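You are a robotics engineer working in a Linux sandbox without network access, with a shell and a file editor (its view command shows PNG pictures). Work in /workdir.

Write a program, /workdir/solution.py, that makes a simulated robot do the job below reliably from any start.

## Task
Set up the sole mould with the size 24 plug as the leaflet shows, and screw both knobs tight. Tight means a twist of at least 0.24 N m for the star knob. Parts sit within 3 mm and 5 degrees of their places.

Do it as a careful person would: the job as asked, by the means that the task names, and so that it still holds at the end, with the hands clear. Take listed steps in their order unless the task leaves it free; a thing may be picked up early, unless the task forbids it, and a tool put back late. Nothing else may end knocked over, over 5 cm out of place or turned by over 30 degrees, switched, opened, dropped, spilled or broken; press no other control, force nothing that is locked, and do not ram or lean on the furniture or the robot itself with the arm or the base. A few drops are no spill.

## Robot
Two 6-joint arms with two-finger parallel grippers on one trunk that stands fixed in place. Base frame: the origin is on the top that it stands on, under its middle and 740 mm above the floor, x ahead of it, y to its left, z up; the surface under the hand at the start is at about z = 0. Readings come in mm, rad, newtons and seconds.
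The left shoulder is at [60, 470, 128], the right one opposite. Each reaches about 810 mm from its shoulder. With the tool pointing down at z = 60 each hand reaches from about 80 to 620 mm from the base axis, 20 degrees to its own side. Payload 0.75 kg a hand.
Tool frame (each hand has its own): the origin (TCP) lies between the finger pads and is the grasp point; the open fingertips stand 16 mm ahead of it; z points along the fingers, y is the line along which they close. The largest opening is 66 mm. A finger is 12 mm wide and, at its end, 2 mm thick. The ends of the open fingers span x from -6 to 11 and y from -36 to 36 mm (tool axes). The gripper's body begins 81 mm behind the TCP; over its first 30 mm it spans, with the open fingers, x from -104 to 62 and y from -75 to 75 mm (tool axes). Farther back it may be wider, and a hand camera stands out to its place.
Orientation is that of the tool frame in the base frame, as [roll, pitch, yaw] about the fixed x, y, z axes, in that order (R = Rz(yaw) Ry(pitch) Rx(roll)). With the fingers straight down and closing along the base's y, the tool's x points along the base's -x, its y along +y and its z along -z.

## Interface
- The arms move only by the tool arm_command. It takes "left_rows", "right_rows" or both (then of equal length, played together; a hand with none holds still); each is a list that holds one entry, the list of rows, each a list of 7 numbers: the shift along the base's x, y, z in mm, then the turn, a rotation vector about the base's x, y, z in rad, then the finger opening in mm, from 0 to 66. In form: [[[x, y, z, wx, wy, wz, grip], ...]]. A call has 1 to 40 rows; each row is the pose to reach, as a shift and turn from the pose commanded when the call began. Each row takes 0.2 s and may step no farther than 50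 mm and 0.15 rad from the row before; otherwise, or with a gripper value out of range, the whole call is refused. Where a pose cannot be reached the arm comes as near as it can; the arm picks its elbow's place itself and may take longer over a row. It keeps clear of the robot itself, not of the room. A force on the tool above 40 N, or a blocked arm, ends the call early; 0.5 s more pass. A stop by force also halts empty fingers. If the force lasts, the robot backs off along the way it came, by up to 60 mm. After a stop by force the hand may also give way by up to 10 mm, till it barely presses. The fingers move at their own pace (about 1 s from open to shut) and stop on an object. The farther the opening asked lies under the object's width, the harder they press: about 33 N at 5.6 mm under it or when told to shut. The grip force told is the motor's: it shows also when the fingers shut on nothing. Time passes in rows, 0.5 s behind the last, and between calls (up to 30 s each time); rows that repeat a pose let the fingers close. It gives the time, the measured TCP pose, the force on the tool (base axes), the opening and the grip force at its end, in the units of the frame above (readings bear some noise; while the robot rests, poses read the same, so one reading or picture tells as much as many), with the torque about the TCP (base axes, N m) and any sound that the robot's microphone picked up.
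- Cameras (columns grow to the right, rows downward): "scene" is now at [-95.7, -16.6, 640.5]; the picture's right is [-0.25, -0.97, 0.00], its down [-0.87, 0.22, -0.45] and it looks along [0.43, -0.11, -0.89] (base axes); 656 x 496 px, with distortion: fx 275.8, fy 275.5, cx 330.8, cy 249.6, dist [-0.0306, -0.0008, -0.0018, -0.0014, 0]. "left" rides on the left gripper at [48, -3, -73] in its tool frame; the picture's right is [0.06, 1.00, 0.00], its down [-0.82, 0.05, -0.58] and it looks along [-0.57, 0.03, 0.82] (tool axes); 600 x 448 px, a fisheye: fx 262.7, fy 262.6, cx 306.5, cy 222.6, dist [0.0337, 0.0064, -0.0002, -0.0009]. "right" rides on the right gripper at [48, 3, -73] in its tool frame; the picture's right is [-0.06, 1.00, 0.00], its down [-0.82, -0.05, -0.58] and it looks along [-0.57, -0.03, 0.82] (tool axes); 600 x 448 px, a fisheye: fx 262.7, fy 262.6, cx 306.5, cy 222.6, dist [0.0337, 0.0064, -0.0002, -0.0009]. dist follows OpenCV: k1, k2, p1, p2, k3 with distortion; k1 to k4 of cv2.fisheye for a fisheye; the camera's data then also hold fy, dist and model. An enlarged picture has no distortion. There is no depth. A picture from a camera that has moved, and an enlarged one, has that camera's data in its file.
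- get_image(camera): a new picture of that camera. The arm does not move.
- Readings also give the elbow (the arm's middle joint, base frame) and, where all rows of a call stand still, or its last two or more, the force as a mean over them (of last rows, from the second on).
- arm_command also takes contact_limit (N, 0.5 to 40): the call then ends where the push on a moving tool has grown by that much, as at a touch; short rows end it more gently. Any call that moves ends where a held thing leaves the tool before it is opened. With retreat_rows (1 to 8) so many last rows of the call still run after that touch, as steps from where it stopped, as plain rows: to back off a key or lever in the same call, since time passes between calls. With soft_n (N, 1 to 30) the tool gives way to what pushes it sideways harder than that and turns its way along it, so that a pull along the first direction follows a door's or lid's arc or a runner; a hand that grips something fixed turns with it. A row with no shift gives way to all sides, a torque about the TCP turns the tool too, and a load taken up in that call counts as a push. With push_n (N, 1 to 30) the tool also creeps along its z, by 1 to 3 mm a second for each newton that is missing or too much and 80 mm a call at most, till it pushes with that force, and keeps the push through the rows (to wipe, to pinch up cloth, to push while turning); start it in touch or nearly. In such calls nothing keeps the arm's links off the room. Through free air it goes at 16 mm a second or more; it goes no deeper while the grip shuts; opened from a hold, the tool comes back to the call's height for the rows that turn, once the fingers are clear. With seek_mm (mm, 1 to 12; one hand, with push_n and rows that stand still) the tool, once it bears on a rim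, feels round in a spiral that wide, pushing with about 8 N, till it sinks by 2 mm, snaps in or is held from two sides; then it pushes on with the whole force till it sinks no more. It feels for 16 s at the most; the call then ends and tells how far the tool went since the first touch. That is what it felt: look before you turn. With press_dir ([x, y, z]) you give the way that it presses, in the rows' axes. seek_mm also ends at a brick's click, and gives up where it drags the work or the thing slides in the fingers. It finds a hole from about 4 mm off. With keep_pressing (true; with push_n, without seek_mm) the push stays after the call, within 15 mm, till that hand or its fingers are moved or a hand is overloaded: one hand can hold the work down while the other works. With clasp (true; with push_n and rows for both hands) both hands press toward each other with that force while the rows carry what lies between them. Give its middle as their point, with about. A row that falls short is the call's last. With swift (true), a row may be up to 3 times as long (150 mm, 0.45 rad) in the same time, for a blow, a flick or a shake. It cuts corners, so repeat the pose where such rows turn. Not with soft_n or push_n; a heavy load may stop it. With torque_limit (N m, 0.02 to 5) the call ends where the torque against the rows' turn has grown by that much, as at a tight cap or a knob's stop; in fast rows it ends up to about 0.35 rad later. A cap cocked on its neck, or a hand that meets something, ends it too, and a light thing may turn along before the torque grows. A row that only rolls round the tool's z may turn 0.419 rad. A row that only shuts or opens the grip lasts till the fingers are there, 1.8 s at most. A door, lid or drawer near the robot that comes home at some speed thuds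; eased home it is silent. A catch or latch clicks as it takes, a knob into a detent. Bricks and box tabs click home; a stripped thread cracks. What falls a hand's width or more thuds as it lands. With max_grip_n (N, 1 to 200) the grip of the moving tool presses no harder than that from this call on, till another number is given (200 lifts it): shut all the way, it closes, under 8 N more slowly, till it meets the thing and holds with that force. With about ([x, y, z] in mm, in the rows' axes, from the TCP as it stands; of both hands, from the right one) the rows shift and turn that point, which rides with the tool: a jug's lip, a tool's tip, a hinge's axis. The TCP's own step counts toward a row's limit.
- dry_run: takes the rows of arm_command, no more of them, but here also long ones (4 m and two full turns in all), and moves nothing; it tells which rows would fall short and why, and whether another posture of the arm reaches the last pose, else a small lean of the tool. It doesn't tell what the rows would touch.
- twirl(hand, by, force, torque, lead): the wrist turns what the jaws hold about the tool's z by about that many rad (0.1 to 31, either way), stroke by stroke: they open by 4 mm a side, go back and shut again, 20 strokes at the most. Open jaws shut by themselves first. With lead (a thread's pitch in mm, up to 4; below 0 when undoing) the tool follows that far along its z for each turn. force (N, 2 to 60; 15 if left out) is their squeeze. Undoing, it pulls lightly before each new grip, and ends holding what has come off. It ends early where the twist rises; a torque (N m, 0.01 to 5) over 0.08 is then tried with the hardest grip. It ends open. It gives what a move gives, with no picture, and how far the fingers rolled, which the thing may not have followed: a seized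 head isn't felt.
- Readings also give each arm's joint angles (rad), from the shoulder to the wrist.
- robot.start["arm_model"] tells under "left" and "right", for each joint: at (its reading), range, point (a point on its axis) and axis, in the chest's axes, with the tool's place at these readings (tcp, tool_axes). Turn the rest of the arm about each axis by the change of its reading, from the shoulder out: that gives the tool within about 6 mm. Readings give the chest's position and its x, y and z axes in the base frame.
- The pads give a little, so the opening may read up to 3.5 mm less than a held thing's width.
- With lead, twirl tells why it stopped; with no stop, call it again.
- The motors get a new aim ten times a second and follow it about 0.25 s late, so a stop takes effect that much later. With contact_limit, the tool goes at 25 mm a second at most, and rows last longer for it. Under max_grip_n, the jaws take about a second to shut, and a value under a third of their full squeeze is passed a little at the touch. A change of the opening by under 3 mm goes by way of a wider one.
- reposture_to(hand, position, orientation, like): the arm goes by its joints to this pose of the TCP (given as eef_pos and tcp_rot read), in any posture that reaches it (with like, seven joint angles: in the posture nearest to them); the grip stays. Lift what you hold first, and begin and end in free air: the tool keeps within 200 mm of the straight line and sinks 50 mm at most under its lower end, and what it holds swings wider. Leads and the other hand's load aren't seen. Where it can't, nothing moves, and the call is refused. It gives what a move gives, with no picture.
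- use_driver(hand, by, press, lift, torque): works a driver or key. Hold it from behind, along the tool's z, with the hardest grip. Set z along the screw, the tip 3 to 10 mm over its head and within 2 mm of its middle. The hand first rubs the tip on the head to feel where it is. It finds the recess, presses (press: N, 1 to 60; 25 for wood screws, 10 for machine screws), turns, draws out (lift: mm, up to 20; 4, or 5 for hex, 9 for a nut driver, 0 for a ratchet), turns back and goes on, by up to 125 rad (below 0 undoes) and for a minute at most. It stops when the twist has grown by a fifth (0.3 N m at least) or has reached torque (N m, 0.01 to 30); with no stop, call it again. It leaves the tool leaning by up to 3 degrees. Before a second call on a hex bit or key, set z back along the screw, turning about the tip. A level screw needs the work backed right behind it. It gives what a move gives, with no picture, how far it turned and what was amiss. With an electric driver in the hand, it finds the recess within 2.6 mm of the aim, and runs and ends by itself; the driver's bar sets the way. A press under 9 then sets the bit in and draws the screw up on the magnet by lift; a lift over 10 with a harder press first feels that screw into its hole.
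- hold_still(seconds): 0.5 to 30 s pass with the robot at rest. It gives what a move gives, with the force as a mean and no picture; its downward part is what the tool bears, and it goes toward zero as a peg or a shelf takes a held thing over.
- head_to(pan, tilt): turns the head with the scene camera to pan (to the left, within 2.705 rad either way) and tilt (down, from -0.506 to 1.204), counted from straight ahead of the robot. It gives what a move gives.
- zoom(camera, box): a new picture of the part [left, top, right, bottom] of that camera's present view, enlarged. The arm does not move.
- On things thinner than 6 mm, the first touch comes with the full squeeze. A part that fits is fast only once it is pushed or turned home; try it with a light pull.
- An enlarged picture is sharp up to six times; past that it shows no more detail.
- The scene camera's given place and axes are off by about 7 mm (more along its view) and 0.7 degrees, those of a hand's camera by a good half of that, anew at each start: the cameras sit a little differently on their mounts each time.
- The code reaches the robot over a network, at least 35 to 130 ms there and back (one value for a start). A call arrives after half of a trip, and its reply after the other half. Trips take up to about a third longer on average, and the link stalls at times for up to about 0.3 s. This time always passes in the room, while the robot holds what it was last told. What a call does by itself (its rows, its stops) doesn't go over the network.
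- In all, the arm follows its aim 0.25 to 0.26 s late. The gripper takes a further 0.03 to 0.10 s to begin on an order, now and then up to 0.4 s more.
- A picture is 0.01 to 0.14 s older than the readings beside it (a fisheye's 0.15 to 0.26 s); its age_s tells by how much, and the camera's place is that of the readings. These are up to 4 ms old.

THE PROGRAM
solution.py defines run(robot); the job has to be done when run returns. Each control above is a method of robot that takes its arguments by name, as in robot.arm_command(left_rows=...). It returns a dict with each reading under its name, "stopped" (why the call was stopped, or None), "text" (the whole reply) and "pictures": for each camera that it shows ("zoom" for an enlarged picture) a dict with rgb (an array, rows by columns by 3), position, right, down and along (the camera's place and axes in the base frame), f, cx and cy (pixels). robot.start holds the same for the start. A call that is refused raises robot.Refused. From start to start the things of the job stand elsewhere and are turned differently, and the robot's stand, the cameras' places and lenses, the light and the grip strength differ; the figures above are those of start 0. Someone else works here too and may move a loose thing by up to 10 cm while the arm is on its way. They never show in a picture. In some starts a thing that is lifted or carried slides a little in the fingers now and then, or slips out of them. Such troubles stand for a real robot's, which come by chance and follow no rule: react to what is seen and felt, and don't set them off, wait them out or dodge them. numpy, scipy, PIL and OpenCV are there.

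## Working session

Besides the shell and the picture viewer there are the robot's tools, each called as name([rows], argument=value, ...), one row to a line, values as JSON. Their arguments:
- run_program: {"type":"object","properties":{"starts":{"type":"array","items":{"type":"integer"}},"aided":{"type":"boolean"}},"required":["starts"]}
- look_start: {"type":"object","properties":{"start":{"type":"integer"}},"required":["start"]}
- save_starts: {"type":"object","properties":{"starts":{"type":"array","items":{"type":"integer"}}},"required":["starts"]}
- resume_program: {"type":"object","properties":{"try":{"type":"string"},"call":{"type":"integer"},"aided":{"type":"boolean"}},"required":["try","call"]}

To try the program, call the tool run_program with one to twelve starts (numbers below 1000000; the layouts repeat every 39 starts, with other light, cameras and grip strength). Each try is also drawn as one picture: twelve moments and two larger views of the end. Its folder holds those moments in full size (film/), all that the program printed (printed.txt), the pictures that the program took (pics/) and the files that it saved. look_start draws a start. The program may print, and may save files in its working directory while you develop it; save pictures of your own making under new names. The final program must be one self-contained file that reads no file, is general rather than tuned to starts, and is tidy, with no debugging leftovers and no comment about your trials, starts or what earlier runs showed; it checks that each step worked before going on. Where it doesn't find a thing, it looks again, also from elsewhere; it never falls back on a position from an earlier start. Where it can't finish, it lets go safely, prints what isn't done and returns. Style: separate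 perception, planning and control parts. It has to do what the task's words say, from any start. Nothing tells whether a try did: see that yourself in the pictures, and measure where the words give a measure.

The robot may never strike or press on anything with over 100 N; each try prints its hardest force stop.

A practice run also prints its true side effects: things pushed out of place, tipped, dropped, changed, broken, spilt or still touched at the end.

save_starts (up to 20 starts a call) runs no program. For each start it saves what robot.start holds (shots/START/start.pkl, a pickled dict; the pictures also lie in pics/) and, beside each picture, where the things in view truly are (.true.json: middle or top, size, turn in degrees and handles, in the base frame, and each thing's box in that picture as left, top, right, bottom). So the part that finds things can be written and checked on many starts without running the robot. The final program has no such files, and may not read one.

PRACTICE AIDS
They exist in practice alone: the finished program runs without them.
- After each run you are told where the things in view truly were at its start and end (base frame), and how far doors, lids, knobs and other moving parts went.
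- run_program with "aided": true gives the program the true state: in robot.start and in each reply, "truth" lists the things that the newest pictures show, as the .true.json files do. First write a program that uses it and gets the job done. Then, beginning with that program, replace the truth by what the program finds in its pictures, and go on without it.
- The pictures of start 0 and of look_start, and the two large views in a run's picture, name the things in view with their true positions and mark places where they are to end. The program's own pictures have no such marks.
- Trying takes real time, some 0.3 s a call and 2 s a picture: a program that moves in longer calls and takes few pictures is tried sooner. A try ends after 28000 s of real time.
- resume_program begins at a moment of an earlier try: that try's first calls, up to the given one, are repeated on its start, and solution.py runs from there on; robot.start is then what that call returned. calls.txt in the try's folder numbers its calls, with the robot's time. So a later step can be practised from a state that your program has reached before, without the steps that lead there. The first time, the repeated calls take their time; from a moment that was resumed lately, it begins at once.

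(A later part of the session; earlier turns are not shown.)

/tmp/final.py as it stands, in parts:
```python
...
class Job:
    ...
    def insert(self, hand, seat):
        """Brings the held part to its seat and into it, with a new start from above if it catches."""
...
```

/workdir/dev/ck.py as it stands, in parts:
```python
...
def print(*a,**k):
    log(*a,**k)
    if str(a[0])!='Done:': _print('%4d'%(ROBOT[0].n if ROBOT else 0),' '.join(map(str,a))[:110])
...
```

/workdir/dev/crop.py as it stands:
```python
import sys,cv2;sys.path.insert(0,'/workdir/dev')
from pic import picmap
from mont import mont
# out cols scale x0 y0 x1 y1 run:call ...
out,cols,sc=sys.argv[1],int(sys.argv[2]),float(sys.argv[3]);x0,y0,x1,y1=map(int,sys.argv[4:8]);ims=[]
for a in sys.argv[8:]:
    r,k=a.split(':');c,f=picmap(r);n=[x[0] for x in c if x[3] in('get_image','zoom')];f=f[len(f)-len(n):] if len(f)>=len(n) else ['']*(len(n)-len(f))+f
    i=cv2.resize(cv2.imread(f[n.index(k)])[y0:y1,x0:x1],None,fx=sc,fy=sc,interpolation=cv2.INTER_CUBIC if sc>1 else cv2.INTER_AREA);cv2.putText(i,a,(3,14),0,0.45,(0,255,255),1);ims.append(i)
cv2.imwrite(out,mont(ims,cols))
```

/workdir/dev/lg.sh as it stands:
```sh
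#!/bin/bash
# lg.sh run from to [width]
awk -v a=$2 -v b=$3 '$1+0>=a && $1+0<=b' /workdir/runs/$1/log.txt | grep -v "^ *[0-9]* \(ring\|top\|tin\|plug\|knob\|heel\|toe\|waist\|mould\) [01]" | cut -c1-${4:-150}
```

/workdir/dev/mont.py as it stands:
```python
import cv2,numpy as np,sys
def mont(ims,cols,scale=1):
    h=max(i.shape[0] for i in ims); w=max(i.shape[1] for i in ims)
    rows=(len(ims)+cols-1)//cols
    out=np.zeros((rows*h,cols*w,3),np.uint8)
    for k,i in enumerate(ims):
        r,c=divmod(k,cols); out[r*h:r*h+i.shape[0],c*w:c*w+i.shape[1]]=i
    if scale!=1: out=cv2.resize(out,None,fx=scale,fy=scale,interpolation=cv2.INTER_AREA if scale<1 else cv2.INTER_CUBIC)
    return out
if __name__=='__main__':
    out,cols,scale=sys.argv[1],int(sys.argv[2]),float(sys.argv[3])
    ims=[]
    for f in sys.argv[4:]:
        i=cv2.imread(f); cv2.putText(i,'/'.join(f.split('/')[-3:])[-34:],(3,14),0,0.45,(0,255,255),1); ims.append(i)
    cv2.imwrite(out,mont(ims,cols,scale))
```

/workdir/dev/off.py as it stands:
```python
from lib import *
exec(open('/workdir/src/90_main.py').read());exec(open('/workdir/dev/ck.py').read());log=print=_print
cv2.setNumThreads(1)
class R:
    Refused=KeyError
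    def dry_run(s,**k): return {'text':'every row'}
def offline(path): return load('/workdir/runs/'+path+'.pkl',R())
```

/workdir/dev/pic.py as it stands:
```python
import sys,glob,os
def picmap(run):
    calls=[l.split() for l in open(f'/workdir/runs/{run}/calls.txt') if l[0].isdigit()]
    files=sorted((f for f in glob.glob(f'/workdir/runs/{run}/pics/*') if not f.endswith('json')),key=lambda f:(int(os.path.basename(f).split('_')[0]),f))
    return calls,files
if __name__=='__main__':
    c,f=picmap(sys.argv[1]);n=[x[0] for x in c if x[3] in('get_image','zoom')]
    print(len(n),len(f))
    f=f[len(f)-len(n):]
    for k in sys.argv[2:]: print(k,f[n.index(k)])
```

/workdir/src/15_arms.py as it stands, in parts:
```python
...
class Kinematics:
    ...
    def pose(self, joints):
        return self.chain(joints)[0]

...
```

```bash
cd /workdir && cp -r src bak/src060; dev/lg.sh 060_start51 255 345 190 | grep -v "descend\|{23"; echo ......; dev/lg.sh 060_start51 440 570 150 | grep -v "descend\|{23\|planes"
```

```text
 257   held 0.88 [ 0.1 -0.  -0.4 -0.  -0.2  0. ]
 257   settle 1 [ 0.1  0.1 -0.2  0.  -0.1 -0. ] ring 1.00/21 top 0.83/55 mould 0.83/191 heel 0.94/33 toe 0.95/149 waist 0.97/91
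 257     TRUE size  [364.  40.  45.] mine-true [-5.9  1.6 -0.2] yaw -90.0 -90.5
 257   hover [-0.   0.2  0.1  0.3 -0.  -0. ] [ 2.  1.  2. -4. -1.  1.]
 262   held 0.81 [ 0.2  0.1 -0.2 -0.1  0.3  0. ]
 262   settle 1 [-0.1 -0.   0.6  0.1 -0.1 -0. ] ring 1.00/16 top 0.86/47 mould 0.82/179 heel 0.93/33 toe 0.93/143 waist 0.97/79
 262     TRUE size  [363.  40.  36.] mine-true [-5.1  1.1  0.7] yaw -90.0 -90.6
 262   rim 15.7 low 11.2 high 11.3 [-0.3 -0.4 11.2  0.1  0.4 -0.1] 0.6
 264   down [ 0.5 -0.4 10.9  0.  -0.2 -0.1] 4.0
 269   settle 1 [ 0.3 -0.2 -0.2 -0.   0.1 -0. ] ring 0.99/40 top 0.87/79 mould 0.81/235 heel 0.91/98 toe 0.97/160 waist 0.59/322
 269   refind waist 0.85 [ 0.2  2.1 -0.  -0.   0.  -0.2]
 269   plug turned by -2.8
 286   settle 1 [-0.3 -1.  -0.5  0.1  0.   0.1] top 0.85/86 mould 0.78/203 heel 0.96/73 toe 0.94/151 waist 0.89/291
 286   plug turned by -2.8
 303   settle 1 [ 0.  -0.1 -0.1  0.   0.  -0. ] top 0.84/77 mould 0.81/197 heel 0.96/71 toe 0.95/146 waist 0.90/294
 303   plug turned by -2.9
 320   settle 1 [ 0.1 -0.3 -0.1  0.1 -0.   0. ] top 0.80/57 mould 0.77/217 heel 0.95/88 toe 0.94/160 waist 0.89/307
 320   plug turned by -4.0
 328 Setback: the right arm was stopped: stopped (right hand): the force on the tool passed its limit at 44 N (the readings are from after the stop); the commanded pose is now the measured o
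 332   dry: right hand would fall short: row 4 (row 4: joint 5 at its end (1 is at the shoulder); short by 9.0 mm and 0.017 rad; no clear posture reaches the last pose from here; it does wit
 333   dry: right hand would fall short: row 5 (row 5: joint 5 at its end (1 is at the shoulder); short by 21.0 mm and 0.0 rad; no clear posture reaches the last pose from here; it does with
 334   dry: right hand would fall short: row 5 (row 5: joint 5 at its end (1 is at the shoulder); short by 11.0 mm and 0.0 rad; no clear posture reaches the last pose from here; it does with
 335   dry: right hand would fall short: row 4, 5 (row 4: joint 5 at its end (1 is at the shoulder); short by 7.0 mm and 0.017 rad; no clear posture reaches the last pose from here; it does 
 336   dry: right hand would fall short: row 6 (row 6: joint 5 at its end (1 is at the shoulder); short by 8.0 mm and 0.0 rad; no clear posture reaches the last pose from here; it does with 
 337   dry: right hand would fall short: row 5 (row 5: joint 5 at its end (1 is at the shoulder); short by 21.0 mm and 0.0 rad; no clear posture reaches the last pose from here; it does with
 338   dry: right hand would fall short: row 5 (row 5: joint 5 at its end (1 is at the shoulder); short by 6.0 mm and 0.0 rad; no clear posture reaches the last pose from here; it does with 
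 339   dry: right hand would fall short: row 5 (row 5: joint 5 at its end (1 is at the shoulder); short by 11.0 mm and 0.0 rad; no clear posture reaches the last pose from here; it does with
 340   dry: right hand would fall short: row 5 (row 5: joint 5 at its end (1 is at the shoulder); short by 8.0 mm and 0.0 rad; no clear posture reaches the last pose from here; it does with 
 341   dry: right hand would fall short: row 5 (row 5: joint 5 at its end (1 is at the shoulder); short by 6.0 mm and 0.0 rad; no clear posture reaches the last pose from here; it does with 
 342   dry: right hand would fall short: row 7 (row 7: joint 5 at its end (1 is at the shoulder); short by 6.0 mm and 0.0 rad; no clear posture reaches the last pose from here; it does with 
 343   dry: right hand would fall short: row 5 (row 5: joint 5 at its end (1 is at the shoulder); short by 7.0 mm and 0.0 rad; no clear posture reaches the last pose from here; it does with 
 344   dry: right hand would fall short: row 7 (row 7: joint 5 at its end (1 is at the shoulder); short by 6.0 mm and 0.0 rad; no clear posture reaches the last pose from here; it does with 
 345   dry: right hand would fall short: row 8 (row 8: joint 5 at its end (1 is at the shoulder); short by 8.0 mm and 0.0 rad; no clear posture reaches the last pose from here; it does with 
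 345   ROUTE tight -inf
......
 450   held 0.93 [ 0.   0.   0.   0.1  0.  -0. ]
 450   settle 1 [-0.   0.1  0.  -0.   0.  -0. ] mould 0.80/31 heel 0.96/44 toe 0.95/41 waist 0.94/92 top 0.75/56 knob 0.99/47 plug 0.96/28 plug 0.83/3
 450     TRUE ring  [364.  29.  61.] mine-true [-5.6  1.8  0.1] yaw -90.0 -90.2
 450   rim 34.2 low 28.2 high 28.9 [-0.6 -0.6 28.6  0.   0.3  0.3] -3.1
 459   held 0.9 [ 0.6 -0.   0.1  0.1  1.1 -0.4]
 459   settle 1 [ 0.1  0.2  0.5  0.1 -0.   0. ] mould 0.82/30 heel 0.99/28 waist 0.93/87 top 0.74/56 knob 0.98/61 plug 0.95/18 plug 0.96/28 plug 0.86/
 459     TRUE ring  [365.  30.  38.] mine-true [-5.9  1.6  0.6] yaw -90.0 -90.2
 459   rim 8.4 low 4.1 high 7.9 [ 0.1  0.3  6.   1.  -0.   0.3] -3.5
 462   held 0.87 [-0.1 -0.   0.   0.  -0.1 -0. ]
 462   settle 1 [ 0.2  0.1 -0.2 -0.1  0.1 -0. ] mould 0.85/31 heel 0.99/27 waist 0.94/82 top 0.73/53 knob 0.98/61 plug 0.93/18 plug 0.92/28 plug 0.85/
 462     TRUE ring  [365.  30.  34.] mine-true [-6.2  1.4  0. ] yaw -90.0 -90.5
 462   rim 8.4 low 0.9 high 2.1 [-0.2  0.1  1.5  0.2  0.3 -0. ] -1.0
 462   down [-0.2  0.1  1.5  0.2  0.3 -0. ] -1.0
 466   settle 1 [ 0.1  0.1  0.1  0.1  0.  -0. ] mould 0.71/110 heel 0.97/58 toe 0.91/58 waist 0.93/80 top 0.80/72 knob 0.98/54 plug 0.94/29 plug 0.97/
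 466   inspect ring 0.99
 466   sits ring -0.3 0.7 [-0.2  0.1  0.2 -0.2 -0.2 -0.2]
 466 Done: ring plate
 466 CHECKPOINT ck5 466 534.6 real 648
 471 MOVE top right 0.47 w 21.0 slant 0.30 rest 0.0 True [ 440. -217.    0.] (np.float64(0.0), array([359.,  31.]))
 475   settle 1 [-0.7  0.3 -0.4  0.   0.2 -0.1] mould 0.91/49 top 0.91/133 knob 0.97/53 tin 0.72/71 ring 0.97/28
 478   settle 1 [-0.2  0.4 -0.2 -0.1  0.  -0.2] mould 0.91/59 top 0.93/110 knob 0.95/43 tin 0.39/83 ring 0.92/38
 484   at [132.6  93.1  54.1   5.7   1.6   1.7]
 484 Setback: the fingers do not get down to the top plate
 487   dry: right hand would fall short: row 5, 6 (row 5: joint 5 at its end (1 is at the shoulder); short by 32.0 mm and 0.087 rad; no clear posture 
 488   dry: right hand would fall short: row 6, 7, 8 (row 6: joint 5 at its end (1 is at the shoulder); short by 62.0 mm and 0.175 rad; no clear postu
 489   dry: right hand would fall short: row 6, 7, 8 (row 6: joint 5 at its end (1 is at the shoulder); short by 70.0 mm and 0.209 rad; no clear postu
 490   dry: right hand would fall short: row 6, 7, 8 (row 6: joint 5 at its end (1 is at the shoulder); short by 52.0 mm and 0.157 rad; no clear postu
 491   dry: right hand would fall short: row 6, 7, 8 (row 6: joint 5 at its end (1 is at the shoulder); short by 12.0 mm and 0.035 rad; no clear postu
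 492   dry: right hand would fall short: row 6, 7, 8 (row 6: joint 5 at its end (1 is at the shoulder); short by 62.0 mm and 0.175 rad; no clear postu
 493   dry: right hand would fall short: row 6, 7, 8 (row 6: joint 5 at its end (1 is at the shoulder); short by 23.0 mm and 0.07 rad; no clear postur
 494   dry: right hand would fall short: row 6, 7, 8 (row 6: joint 5 at its end (1 is at the shoulder); short by 70.0 mm and 0.209 rad; no clear postu
 495   dry: right hand would fall short: row 6, 7, 8 (row 6: joint 5 at its end (1 is at the shoulder); short by 35.0 mm and 0.122 rad; no clear postu
 496   dry: right hand would fall short: row 6, 7, 8 (row 6: joint 5 at its end (1 is at the shoulder); short by 23.0 mm and 0.07 rad; no clear postur
 497   dry: right hand would fall short: row 7, 8, 9 (row 7: joint 5 at its end (1 is at the shoulder); short by 19.0 mm and 0.07 rad; no clear postur
 498   dry: right hand would fall short: row 7, 8, 9 (row 7: joint 5 at its end (1 is at the shoulder); short by 29.0 mm and 0.105 rad; no clear postu
 499   dry: right hand would fall short: row 9, 10 (row 9: joint 5 at its end (1 is at the shoulder); short by 25.0 mm and 0.0 rad; no clear posture r
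 500   dry: right hand would fall short: row 4, 5, 6, 9, 10, 11, 12 (row 4: joint 5 at its end (1 is at the shoulder); short by 37.0 mm and 0.209 rad;
 500   ROUTE tight -inf
 511 MOVE top right 0.5 w 21.0 slant 0.30 rest 0.0 True [ 441. -217.    0.] (np.float64(0.0), array([359.,  31.]))
 515   settle 1 [-0.5  0.7 -0.3 -0.1 -0.   0. ] mould 0.98/109 toe 0.99/21 ring 0.99/130 top 0.95/112
 518   settle 1 [-0.2  0.2  0.1 -0.1 -0.1 -0. ] mould 0.96/103 ring 0.99/122 top 0.94/106
 524   at [ 4.9  7.8  6.   1.1 -0.4 -0.8]
 524 Setback: the fingers do not get down to the top plate
 537 MOVE top right 0.67 w 21.0 slant 0.45 rest 0.0 True [ 404. -239.    0.] (np.float64(0.0), array([359.,  31.]))
 541   settle 1 [-0.  -0.1 -0.2  0.   0.1 -0. ] top 0.99/168 knob 0.97/55 knob 0.95/63 plug 0.93/33
 544   settle 1 [-0.1 -0.1  0.2  0.   0.1  0.1] top 1.00/163 knob 0.95/42 knob 0.92/80 plug 0.88/34
 550   at [-1.1  0.3 -0.7 -0.1 -0.1  0. ]
 551   gripped 21.8 21.0 20.9
 554   held 0.99 [-0.1 -0.2  0.   0.   0.2 -0.2]
 554   settle 1 [-0.  -0.1  0.1  0.   0.1 -0. ] knob 0.96/55 knob 0.96/49 plug 0.94/33
 554     TRUE top p [ 414. -256.   77.] mine-true [-8.   0.3 -0.5] yaw -78.0 -78.1
 559   held 0.89 [-0.1 -0.   0.  -0.1 -0.   0. ]
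 559   settle 1 [ 0.4  0.   0.   0.  -0.1  0. ] mould 0.53/55 heel 1.00/19 ring 0.99/98 knob 0.90/46 plug 0.03/29
 559     TRUE top p [298.  13. 101.] mine-true [-6.3  1.9 -0. ] yaw -90.0 -90.0
 562   held 0.99 [ 0.  0.  0.  0. -0. -0.]
 562   settle 1 [ 0.2 -0.1  0.  -0.  -0.1  0. ] knob 0.89/25
 562   settle 1 [ 0.2 -0.1  0.  -0.  -0.1  0. ] knob 0.89/25
 562   settle 3 [ 0.3 -0.2  0.1 -0.  -0.1 -0. ] knob 0.89/24
 562   settle 8 [ 0.7 -0.6  0.3  0.1 -0.1 -0.1] knob 0.89/24
 562     TRUE top p [365.  28. 102.] mine-true [-6.1  0.9 -0.5] yaw -90.0 -90.3
 568   held 0.99 [ 0.1 -0.   0.  -0.  -0.  -0. ]
 568   settle 1 [ 0.2 -0.   0.1  0.  -0.1  0. ] knob 0.80/25
 568   settle 1 [ 0.2 -0.   0.   0.  -0.1  0. ] knob 0.82/25
 568   settle 3 [ 0.3 -0.   0.1  0.  -0.1  0. ] knob 0.80/25
 568   settle 8 [ 0.6 -0.2  0.1  0.  -0.1 -0.1] knob 0.80/25
 568     TRUE top p [364.  30.  92.] mine-true [-6.2  0.5  0.5] yaw -90.0 -90.0
 568   hover [-1.2 -1.  -4.3 -0.3 -0.1  0.5] [ 0. -1. -6.  3.  6.  9.]
```

```bash
cd /workdir && dev/lg.sh 060_start66 20 135 150 | grep -v "descend\|{23\|settle"; echo ......; dev/lg.sh 060_start70 395 470 150 | grep -v "{23\|planes"
```

```text
  23 mount left 0.96 [-1.9 -3.1 -4.8]
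  46   at [ 0.3 -0.6  0.9  0.1  0.1  0.2]
  47   gripped 47.3 48.8 32.6
  50   held 0.97 [-0.  -0.1  0.7 -0.4 -0.4  0.2]
  50     TRUE heel  [236. 161.  63.] mine-true [-3.5  5.6 -0.6] yaw 35.0 36.1
  54   held 0.94 [ 0.2  0.  -0.1 -0.1  0.6  0. ]
  54     TRUE heel  [314. -15.  82.] mine-true [-0.8  6.9 -0.9] yaw -90.0 -89.1
  57   held 0.92 [ 0.2 -0.1 -0.5 -0.   0.4  0.2]
  57     TRUE heel  [313. -15.  40.] mine-true [-1.3  7.3 -0.4] yaw -91.0 -89.8
  62   held 0.79 [-0.5 -0.2  0.4  1.4 -7.9  0.9]
  62     TRUE heel  [314. -17.  34.] mine-true [-1.6  7.6 -0.3] yaw -90.0 -90.1
  62   hover [-1.1  0.1 -3.2 -7.6  1.2 -0.9] [-2. -2. -1.  4.  1. -1.]
  66   hover [ 0.1 -0.3 -1.4 -0.3  0.1  0. ] [-1. -0. -7.  2.  7. -0.]
  71   held 0.85 [-1.  -0.1  1.1  1.1 -3.4  0.9]
  71     TRUE heel  [315. -17.  36.] mine-true [-1.4  6.8 -1.6] yaw -89.0 -89.9
  71   hover [ 0.1  0.  -2.6 -3.3  1.4 -0.7] [-0. -2. -6.  1.  6.  0.]
  76   held 0.82 [-0.5 -0.3  0.1  1.7 -3.4  0.8]
  76     TRUE heel  [313. -17.  37.] mine-true [-0.6  6.7 -1.7] yaw -88.0 -89.7
  76   hover [-1.2 -0.1 -1.6 -3.2  1.9 -0.5] [-0. -5. -1. -0.  2. -0.]
  81   held 0.83 [-0.5 -0.1  0.6 -0.  -0.5 -0.2]
  81     TRUE heel  [311. -13.  44.] mine-true [-0.7  6.5 -1.6] yaw -87.0 -89.2
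  81   hover [-3.   4.   5.4 -0.8 -0.4  0.1] [ -1.   4. -20.  -0.  11.  -3.]
  86   held 0.83 [-0.1 -0.   0.1  0.1 -0.6  0. ]
  86     TRUE heel  [313. -14.  45.] mine-true [-0.5  6.6 -1.7] yaw -87.0 -89.3
  86   rim 7.8 low 16.8 high 18.7 [-0.7  2.9 17.7 -2.  -0.5 -0. ] 0.3
  89   held 0.82 [-0.2 -0.  -0.3  0.5 -1.   0.3]
  89     TRUE heel  [313. -12.  42.] mine-true [-0.7  7.4 -4.1] yaw -87.0 -89.4
  89   rim 7.8 low 11.3 high 13.3 [-1.   5.7 12.2 -2.1  0.4 -0.2] -1.2
  92   held 0.82 [-0.1 -0.1 -0.   0.6 -0.5  0.2]
  92     TRUE heel  [312. -10.  41.] mine-true [-0.7  6.5 -2.6] yaw -87.0 -90.0
  92 Setback: the heel insert does not go in
  98   held 0.84 [-0.1 -0.1  0.1  0.7 -0.2  0.2]
  98     TRUE heel  [255.  80.  68.] mine-true [-2.8  5.9 -2.8] yaw -87.0 -90.3
 103   held 0.84 [-0.  -0.1 -0.3  0.5 -0.6  0.2]
 103     TRUE heel  [259.  91.  21.] mine-true [-2.4  6.2 -2.6] yaw -87.0 -90.0
 130   patch [260.  98.   8.]
 130   attitudes heel [(1.44, 0.95, 0.0), (1.43, 0.95, 0.0), (1.43, 0.95, 0.0), (1.27, 0.81, 0.6), (1.26, 0.78, 0.6), (1.22, 0.77, 0.7)]
 130   faces [(1.437, 0.955, 0.01), (1.362, 0.883, 3.05)] tread 13.23
......
 399   held 0.92 [-0.1  0.   0.  -0.  -0.1 -0.1]
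 399   settle 1 [-0.   0.1 -1.4  0.2  0.1 -0. ] mould 0.88/66 knob 0.92/35 toe 0.97/61 waist 0.99/28
 399     TRUE ring  [365. -70.  84.] mine-true [-4.6  6.5 -2.5] yaw -90.0 -89.4
 399   hover [-0.4  0.7 -1.3  0.5  0.1  0. ] [ -0. -11.  -7.   0.   3.  -5.]
 401     descend 43.7 [-0.2 -0.2 42.9  0.2 -0.1  0. ] -4.7
 403     descend 38.6 [ 0.5 -0.6 41.2 -0.  -0.3  0.1] -5.2
 405     descend 33.4 [-0.1 -0.3 35.6 -0.  -0.3 -0.1] -4.4
 407     descend 28.2 [ 0.2 -0.8 31.9 -0.2 -0.4 -0.1] -3.5
 409     descend 28.2 [ 0.3 -1.2 31.  -0.3 -0.3 -0.1] -3.8
 411     descend 28.2 [-0.  -1.1 30.2 -0.2 -0.3 -0.1] -3.3
 412   held 0.89 [-0.1  0.   0.  -0.  -0.  -0. ]
 412   settle 1 [-0.1  0.1 -0.8  0.2  0.  -0. ] mould 0.95/55 knob 0.93/28 toe 0.98/76 waist 0.99/35
 412     TRUE ring  [365. -71.  65.] mine-true [-4.3  5.9 -2.1] yaw -90.0 -89.5
 412   rim 34.2 low 29.8 high 30.9 [-0.  -0.9 30.4 -0.1 -0.3 -0.1] -3.3
 414     descend 25.3 [-0.2 -1.  29.3 -0.1 -0.3 -0.1] -4.4
 416     descend 20.2 [-2.2 -1.8 24.1 -0.5  0.2 -0.3] -4.0
 418     descend 15.1 [-0.9 -0.9 17.2 -0.5  0.2 -0.3] -3.2
 420     descend 10.1 [ 0.1 -1.5 14.7 -0.5 -0.1 -0.8] 6.0
 421   held 0.91 [-0.8 -0.1 -0.7  0.6 -1.3 -0.7]
 421   settle 1 [-0.2  0.3 -0.4  0.2  0.1  0. ] mould 0.99/47 knob 0.94/27 toe 0.99/72 waist 0.99/31
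 421     TRUE ring  [365. -71.  50.] mine-true [-4.3  6.6 -2.3] yaw -90.0 -89.4
 421   rim 8.4 low 13.2 high 17.1 [-0.  -0.2 15.2  0.8 -0.5  0. ] 6.0
 424     descend 5.0 [-0.2 -0.1  6.  -0.1  0.1 -0.2] -3.2
 426     descend 5.0 [-0.2 -0.   5.4 -0.1  0.1 -0. ] -3.1
 427   held 0.88 [-0.2 -0.  -0.2  0.1 -0.3 -0.1]
 427   settle 1 [-0.4  0.1 -0.2  0.1 -0.  -0.1] mould 0.99/45 knob 0.96/31 toe 0.99/23 waist 0.99/23
 427     TRUE ring  [365. -71.  40.] mine-true [-4.4  6.9 -1.8] yaw -90.0 -89.5
 427   rim 8.4 low 5.2 high 6.0 [-0.2  0.   5.6  0.2 -0.1  0. ] -3.1
 427   down [-0.2  0.   5.6  0.2 -0.1  0. ] -3.1
 431   settle 1 [ 0.2 -0.  -0.5  0.1  0.   0.1] mould 0.56/178 heel 0.69/20 knob 0.95/49 toe 0.95/66 waist 0.95/42
 431   inspect ring 0.96
 431   sits ring -3.3 -1.2 [-0.3  0.3 -2.2  0.6  0.1  0. ]
 431 Setback: the ring plate does not sit in its place
 447 aloft ring [(0.88, [361.0, -64.0, 26.0], -1.6), (0.88, [360.0, -64.0, 27.0], -1.6), (0.88, [361.0, -64.0, 27.0], -1.6), (0.88, [361.0, -64.0, 26.
 453   settle 1 [ 0.   0.1  0.1  0.  -0.   0. ] mould 0.91/139 heel 0.98/66 toe 0.72/83 waist 0.98/101 plug 0.89/33 top 0.89/75 knob 0.97/57
 453   inspect ring 0.95
 453   sits ring -0.1 0.6 [ 0.3 -0.5  0.2  0.1 -0.1  0.2]
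 453 Done: ring plate
 453 CHECKPOINT ck5 453 567.6 real 798
 459 MOVE top right 0.0 w 21.0 slant 0.00 rest 0.0 True [ 426. -320.    0.] (np.float64(0.0), array([361., -64.]))
 463   settle 1 [-0.2 -0.4 -0.6 -0.1  0.1  0.1] top 0.99/117 plug 0.94/33 plug 0.94/26
 466   settle 1 [-0.1 -0.2 -0.4 -0.  -0.   0. ] top 0.99/104 plug 0.91/38
```

```bash
cd /workdir && sed -n '/^32[0-9] /p;/^34[5-9] /p;/^47[6-9] /p;/^48[0-6] /p;/^5[12][0-9] /p' runs/060_start51/calls.txt | cut -c1-120 | tr '\n' ';'; head -c 600 runs/060_start51/calls.txt; ls runs/060_start51; python3 - <<'E'
import sys;sys.path.insert(0,'/workdir/dev')
from off import *
for ck in (3,4,5,6):
    j=offline('060_start51/ck%d'%ck)
    for h in j.hands: print(ck,h.side,h.joints,h.command,h.reply[h.side+'_joint angles'],h.pose[:3,3])
print(j.hands[1].arm.limits)
E
cat src/15_arms.py
```

```text
320 361.2 s zoom;321 365.4 s arm_command;322 366.2 s reposture_to;323 367.3 s hold_still;324 368.1 s reposture_to;325 369.2 s hold_still;326 371.2 s reposture_to;327 372.4 s hold_still;328 373.5 s reposture_to;329 375.5 s arm_command;345 389.3 s dry_run;346 397.1 s arm_command;347 398.9 s reposture_to;348 400.0 s head_to;349 401.0 s hold_still;476 552.1 s arm_command;477 553.2 s hold_still;478 553.3 s get_image;479 554.5 s reposture_to;480 555.5 s hold_still;481 556.4 s reposture_to;482 557.4 s hold_still;483 558.6 s reposture_to;484 559.7 s hold_still;485 561.7 s arm_command;486 565.1 s arm_command;510 582.6 s zoom;511 583.0 s zoom;512 583.4 s dry_run;513 587.0 s arm_command;514 588.0 s hold_still;515 588.1 s get_image;516 593.2 s arm_command;517 594.3 s hold_still;518 594.4 s get_image;519 595.7 s reposture_to;520 596.7 s hold_still;521 597.5 s reposture_to;522 598.6 s hold_still;523 600.8 s reposture_to;524 601.9 s hold_still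;525 603.5 s arm_command;526 605.4 s arm_command;527 605.6 s dry_run;528 608.8 s arm_command;529 609.8 s head_to;1 0.2 s dry_run
2 2.2 s arm_command
3 2.3 s dry_run
4 3.8 s arm_command
5 5.0 s head_to
6 6.1 s hold_still
7 6.2 s get_image
8 8.8 s zoom
9 13.2 s zoom
10 17.3 s zoom
11 20.4 s zoom
12 23.4 s zoom
13 27.8 s zoom
14 30.1 s zoom
15 30.3 s zoom
16 30.7 s zoom
17 31.1 s zoom
18 31.6 s zoom
19 32.1 s zoom
20 34.5 s dry_run
21 38.1 s arm_command
22 38.2 s get_image
23 38.2 s zoom
24 40.6 s hold_still
25 40.7 s get_image
26 42.1 s dry_run
27 44.7 s arm_command
28 45.7 s hold_still
29 45.8 s get_image
30 46.5 s dry_run
31 50.4 s arm_command
32 51.5 s hold_still
33 51.5 s get_image
34 52.1 s dry_run
35calls.txt
ck1.pkl
ck2.pkl
ck3.pkl
ck4.pkl
ck5.pkl
ck6.pkl
ck7.pkl
ck8.pkl
film
film.png
log.txt
pics
printed.txt
solution.py
3 left [0.91 0.51 1.28 0.09 1.23 2.42] [0.91 0.48 1.27 0.09 1.23 2.42] [0.911, 0.515, 0.0, 1.281, 0.091, 1.234, 2.417] [355.55  54.06  95.83]
3 right [ 0.08 -0.39  1.72  0.    1.82  0.08] [ 0.09 -0.41  1.71  0.    1.82  0.09] [0.082, -0.389, 0.0, 1.723, 0.0, 1.817, 0.084] [ 290.6 -450.8  298.7]
4 left [ 0.96  0.64  1.11 -0.01  1.38 -2.09] [ 0.96  0.61  1.1  -0.    1.38 -2.09] [0.962, 0.642, 0.0, 1.114, -0.007, 1.375, -2.093] [356.34  42.39  78.56]
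4 right [ 0.08 -0.36  1.73  0.    1.8   0.09] [ 0.08 -0.37  1.71  0.    1.8   0.1 ] [0.084, -0.358, 0.0, 1.728, 0.002, 1.796, 0.093] [ 290.54 -449.33  291.78]
5 left [ 1.06  0.6   1.12 -0.03  1.41 -0.57] [ 1.05  0.56  1.11 -0.03  1.41 -0.58] [1.056, 0.597, 0.0, 1.124, -0.028, 1.41, -0.576] [313.72  26.17  99.47]
5 right [ 0.08 -0.36  1.73  0.    1.8   0.09] [ 0.08 -0.37  1.71  0.    1.8   0.1 ] [0.084, -0.358, 0.0, 1.728, 0.002, 1.796, 0.093] [ 290.54 -449.33  291.78]
6 left [ 0.1  -0.39  1.72 -0.01  1.81  0.08] [ 0.1  -0.4   1.72 -0.01  1.81  0.08] [0.105, -0.391, 0.0, 1.719, -0.014, 1.806, 0.079] [288.84 449.81 300.99]
6 right [0.91 0.51 1.24 0.32 1.03 2.38] [0.9  0.48 1.24 0.32 1.04 2.39] [0.908, 0.513, 0.0, 1.246, 0.319, 1.033, 2.382] [358.77   9.26 124.45]
[[-3.05  3.05]
 [-1.82  1.22]
 [ 0.03  3.11]
 [-3.05  3.05]
 [-1.83  2.2 ]
 [-3.05  3.05]]
# ---- The arms. Joints: waist, shoulder, elbow, forearm roll, wrist pitch, wrist roll. ----

SIDES = {"left": -1, "right": 1}
UPPER_ARM = np.array([59.55, 0.0, 300.0])
FOREARM = 300.0
WRIST_TO_TCP = 199.7


def wound_like(joints, reference):
    """The angles that give the same pose with the wrist wound as near as can be to a reference."""
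    flipped = joints * (1, 1, 1, 1, -1, 1) + (0, 0, 0, np.pi, 0, np.pi)
    return reference + min((wrapped(option - reference) for option in (joints, flipped)), key=norm)


class Kinematics:
    def __init__(self, start, side):
        model = start["arm_model"][side]
        self.sense = SIDES[side]
        self.shoulder = np.add(model["point"][1], start["chest position"])
        self.limits = np.delete(np.array(model["range"]), 2, 0)

    def chain(self, joints):
        """The tool's pose, and a point on each joint's axis with that axis."""
        rotation, point, points, axes = np.eye(3), self.shoulder, [], []
        links = (0 * UP, UPPER_ARM, FOREARM * UP, 0 * UP, 0 * UP, WRIST_TO_TCP * UP)
        for angle, rolls, link in zip(joints, (1, 0, 0, 1, 0, 1), links):
            points.append(point)
            axes.append(self.sense * rotation[:, 2] if rolls else rotation[:, 1])
            rotation = rotation @ (about_z(self.sense * angle) if rolls else about_y(angle))
            point = point + rotation @ link
        return frame(rotation, point), np.array(points), np.array(axes)

    def pose(self, joints):
        return self.chain(joints)[0]

    def joints(self, pose):
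        """The joint angles with the elbow up; a pose out of reach gives the stretched arm."""
        wrist = pose[:3, 3] - WRIST_TO_TCP * pose[:3, 2] - self.shoulder
        heading, out = np.arctan2(wrist[1], wrist[0]), np.hypot(wrist[0], wrist[1])
        upper, kink = norm(UPPER_ARM), np.arctan2(UPPER_ARM[0], UPPER_ARM[2])
        bend = np.arccos(np.clip((wrist @ wrist - upper ** 2 - FOREARM ** 2) / (2 * upper * FOREARM), -1, 1))
        lift = np.arctan2(out, wrist[2]) - np.arctan2(FOREARM * np.sin(bend), upper + FOREARM * np.cos(bend)) - kink
        hand = (about_z(heading) @ about_y(lift + bend + kink)).T @ pose[:3, :3]
        return np.array([self.sense * heading, lift, bend + kink, self.sense * np.arctan2(hand[1, 2], hand[0, 2]),
                         np.arccos(np.clip(hand[2, 2], -1, 1)), self.sense * np.arctan2(hand[2, 1], -hand[2, 0])])
```

```bash
cd /workdir && python3 dev/crop.py /tmp/a.png 3 0.8 0 0 660 500 060_start51:268 060_start51:285 060_start51:319 060_start51:475 060_start51:478 060_start51:518
```

```text
(no output)
```

View /tmp/a.png

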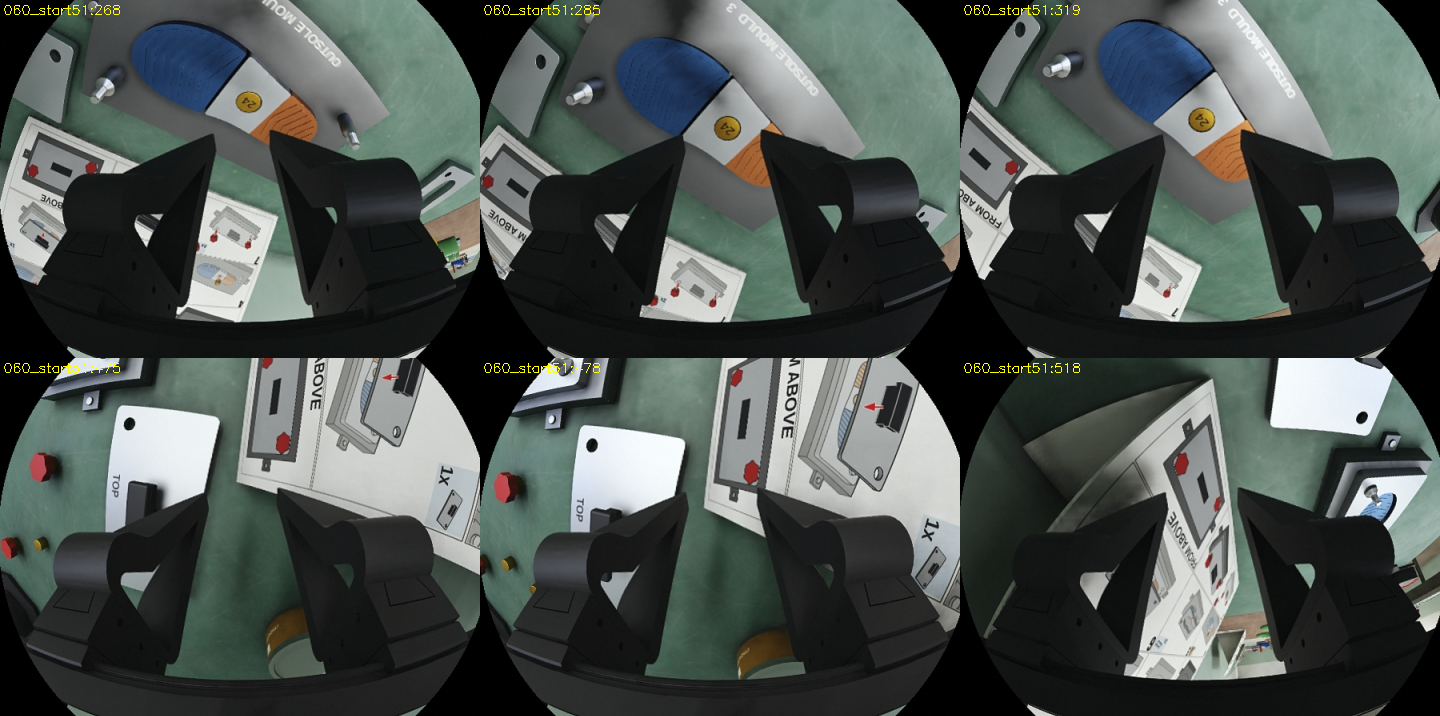

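```bash
cd /workdir && cat src/70_hand.py
```

```text
# ======================================================================================================
# Control
# ======================================================================================================

class Hand:
    """Moves one arm to true poses, making up for its calibration and for the give in its joints.

    A joint rests below its command by its sag and trails it by its friction, so the command leads by both.
    The trim is what the last landings still missed by.
    """

    def __init__(self, robot, side):
        self.robot, self.side = robot, side
        self.arm = Kinematics(robot.start, side)
        self.calibration = Calibration(self.arm)
        self.eye = Eye(robot, side, self.calibration)
        self.grip = OPEN
        self.held = self.grasp = None
        self.parked, self.rested = None, False
        self.trim, self.landings = np.zeros(6), 0
        self.take(robot.start)
        self.command = self.command_for(self.joints)

    def take(self, reply):
        self.reply = reply
        self.joints = wound_like(self.arm.joints(tool_reading(reply, self.side)),
                                 np.delete(reply[self.side + "_joint angles"], 2))
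        self.opening = reply[self.side + "_gripper_width"]
        self.push = reply[self.side + "_force"][2]
        return reply

    @property
    def pose(self):
        return self.calibration.pose(self.joints)

    @property
    def holding(self):
        return self.grip == 0 and self.opening > 0.6 * self.grasp.width

    @property
    def laden(self):
        return self.held is not None and self.held.kind in LARGE

    def tool_for(self, goal, height):
        """The tool's pose that has the held part at a height above a goal."""
        return shifted(goal, height * UP) @ inverse(self.held.pose)

    def command_for(self, joints, way=0.0):
        """The command that brings the joints to these angles, each turning the given way (-1 to 1)."""
        reach = norm((self.arm.pose(joints)[:3, 3] - self.arm.shoulder)[:2]) / 1000
        sag = np.array([0, 0.040 * reach, 0.008, 0, 0, 0])
        friction = np.array([0.0014, 0.027 * reach, 0.005, 0.0015, 0.0035, 0.0023])
        if self.laden:
            sag = sag + (0, 0.024 * reach, 0.010, 0, 0, 0)
            friction = friction + (0.001, 0.015 * reach, 0.006, 0.002, 0.003, 0.003)
        return joints - sag + way * friction + self.trim

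    def joints_for(self, pose):
        """The joint readings at which the tool truly has this pose."""
        asked = self.arm.pose(self.calibration.rough_joints(pose))
        for _ in range(3):
            asked = nudged(asked, difference(pose, self.calibration.pose(self.arm.joints(asked))))
        return self.arm.joints(asked)

    def joints_near(self, pose):
        """The joint readings for a pose close by: in the present posture, and short of the joints' ends."""
        return np.clip(wound_like(self.joints_for(pose), self.joints), *(self.arm.limits + (0.06, -0.06)).T)

    def dry_run(self, path):
        """What the robot says about a way through a list of joint angles, and how many rows that took."""
        origin, before, rows, last = self.arm.pose(self.command), self.joints, [], np.zeros(3)
        for joints in path:
            count = int(np.clip(abs(joints - before).max() / 0.3, 1, 36 // len(path)))
            for k in range(count):
                step = difference(self.arm.pose(self.command_for(before + (joints - before) * (k + 1) / count)), origin)
                turns = [step[3:] + 2 * np.pi * whole * unit(step[3:]) for whole in (-1, 0, 1)]
                last = turns[np.argmin(norm(turns - last))]
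                rows.append([*map(float, step[:3]), *map(float, last), float(self.grip)])
            before = joints
        try:
            return self.robot.dry_run(**{self.side + "_rows": [rows]})["text"], len(rows)
        except self.robot.Refused:
            DEBUG and log("  dry refused")
            return "", len(rows)

    def can_follow(self, path):
        text = self.dry_run(path)[0]
        DEBUG and "fall short" in text and log("  dry:", text[:300])
        return "fall short" not in text

    def can_reach(self, poses):
        text, count = self.dry_run([self.joints_for(pose) for pose in poses])
        return str(count) not in re.findall(r"\d+", text.split("(")[0])

    def rest(self):
        """Waits till the arm, which follows its command late, has come to rest."""
        if not self.rested:
            self.take(self.robot.hold_still(seconds=0.5))
            self.rested = True

    def see(self, focus=None):
        """The hand's pictures are older than its readings, so they are taken at rest."""
        self.rest()
        return self.eye.take(self.joints, self.opening, focus)

    def check(self, reply):
        self.parked, self.rested = None, False
        if self.take(reply)["stopped"]:
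            self.command = self.joints
            raise Setback(f"the {self.side} arm was stopped: {reply['stopped']}")

    def send(self, rows, **limits):
        self.check(self.robot.arm_command(**{self.side + "_rows": [rows]}, **limits))

    def drive(self, commands, pace):
        """Leads the command through a list of joint angles, by pace mm a row at most."""
        poses = [self.arm.pose(self.command)]
        for before, joints in zip([self.command] + commands, commands):
            probes = [self.arm.pose(before + (joints - before) * k / 8) for k in range(9)]
            steps = np.array([difference(b, a) for a, b in zip(probes, probes[1:])])
            count = int(np.ceil(8 * max(norm(steps[:, :3]).max() / pace, norm(steps[:, 3:]).max() / 0.14, 0.1)))
            poses += [self.arm.pose(before + (joints - before) * (k + 1) / count) for k in range(count)]
        origin, rows = poses[0], []
        for previous, pose in zip(poses, poses[1:] + poses[-1:]):
            if len(rows) == 40 or norm(difference(pose, origin)[3:]) > 2.8:
                self.send(rows)
                origin, rows = previous, []
            rows.append([*map(float, difference(pose, origin)), float(self.grip)])
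        self.send(rows)
        self.command = commands[-1]

    def follow(self, path, pace=35.0):
        """Leads the joints through a list of angles."""
        ways = np.clip(np.diff([self.joints, *path], axis=0) / 0.002, -1, 1)
        self.drive([self.command_for(joints, way) for joints, way in zip(path, ways)], pace)
        self.landings = 0

    def go(self, *poses, pace=15.0):
        """Moves along straight lines."""
        path, before = [], self.pose
        for pose in poses:
            step = difference(pose, before)
            count = 1 + int(norm(step[:3]) / 15)
            path += [self.joints_near(nudged(before, step * (k + 1) / count)) for k in range(count)]
            before = pose
        self.follow(path, pace)

    def reposture(self, command):
        """Goes by the joints, which is the arm's most exact way."""
        pose = self.arm.pose(command)
        self.check(self.robot.reposture_to(
            hand=self.side, position=pose[:3, 3].tolist(), like=np.insert(command, 2, 0).tolist(),
            orientation=Rotation.from_matrix(pose[:3, :3]).as_euler("xyz").tolist()))
        self.command = command

    def aim(self, command):
        """Sets a command close to the present one."""
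        try:
            self.reposture(command)
        except self.robot.Refused:
            self.drive([command], 15.0)
        self.rest()

    def descent(self, pose, rise):
        """The joints above a pose and at it, and the way that each one turns in between."""
        top, end = self.joints_near(shifted(pose, rise * UP)), self.joints_near(pose)
        return top, end, np.where(end - top > -0.0005, 1.0, -1.0)

    def lower(self, pose, rise=5.0, touching=False):
        """Comes down on a pose from above. Each joint arrives from the same side every time, so its miss repeats."""
        top, end, way = self.descent(pose, rise)
        self.aim(self.command_for(top - (0.012 if self.laden else 0.004) * way, -way))
        if self.laden:
            self.drive([self.command_for(end - 0.001 * way, way)], 3.0)
        self.aim(self.command_for(end, way))
        if not touching:
            self.landings += 1
            self.trim = self.trim + (end - self.joints) / min(self.landings, 3)

    def sink(self, pose):
        """Goes on down after a landing, with all joints still turning the same way."""
        _, end, way = self.descent(pose, 5.0)
        self.aim(self.command_for(end, way))

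    def height_above(self, goal):
        return (self.pose @ self.held.pose)[2, 3] - goal[2, 3]

    def descend(self, goal, height, free=np.inf, reach=3.0):
        """Sinks the held part in short steps to a height above a goal, making up for what it lags or leads by.

        Above the height free it touches nothing, so there each joint's miss goes into the trim.
        A touch ends the descent if it comes within reach of the height.
        """
        at, lag, push = self.height_above(goal), 0.0, self.push
        for step in np.r_[np.linspace(at, height, 2 + int(abs(at - height) / 6))[1:], height, height]:
            if at < height + 0.8 or at < height + reach and self.push > push + 4.5:
                break
            self.sink(self.tool_for(goal, step - lag))
            at = self.height_above(goal)
            DEBUG and log("    descend %.1f" % step, (difference(self.pose @ self.held.pose, goal) * [1, 1, 1, 57, 57, 57]).round(1), self.push)
            if min(step, at) > free:
                self.trim = self.trim + (self.joints_near(self.tool_for(goal, step)) - self.joints) / 3
            else:
                lag = np.clip(lag + (at - step) / 2, -3, 3)

    def lift(self, height):
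        """Rises straight up."""
        self.go(shifted(self.pose, height * UP))

    def roll(self, angle, pace, torque=None):
        """Turns the wrist clockwise, seen from above; tells whether it got there without meeting the torque."""
        axis, count = self.arm.pose(self.command)[:3, 2], min(39, 1 + int(abs(angle) / pace))
        rows = [[0.0, 0.0, 0.0, *map(float, axis * angle * min(1, (k + 1) / count)), float(self.grip)]
                for k in range(count + 1)]
        try:
            self.send(rows, **({"torque_limit": torque} if torque else {}))
        except Setback:
            DEBUG and log("  roll stopped:", self.reply["stopped"])
            if not torque or "torque" not in self.reply["stopped"]:
                raise
            return False
        self.command = self.command + np.eye(6)[5] * angle * self.arm.sense
        return True

    @property
    def twist(self):
        """The torque that the hand puts on what it turns clockwise."""
        return -np.dot(self.reply[self.side + "_wrist_torque"], self.arm.pose(self.joints)[:3, 2])

    def sway(self, pose, shifts):
        """Sinks to a pose while waist and wrist alone, which have little friction, shift the tool sideways."""
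        _, end, way = self.descent(pose, 5.0)
        start, nimble = self.joints, [0, 4]
        slope = self.calibration.model(end)[2][:2, nimble]
        commands, before = [], start
        for k, shift in enumerate(shifts):
            joints = start + (end - start) * min(1, 2 * (k + 1) / len(shifts))
            joints[nimble] += np.linalg.solve(slope, shift)
            way[nimble] = np.clip((joints - before)[nimble] / 0.001, -1, 1)
            commands.append(self.command_for(joints, way))
            before = joints
        self.drive(commands, 15.0)

        self.grip = opening
        self.send([[0.0] * 6 + [float(opening)]] * 2)
```

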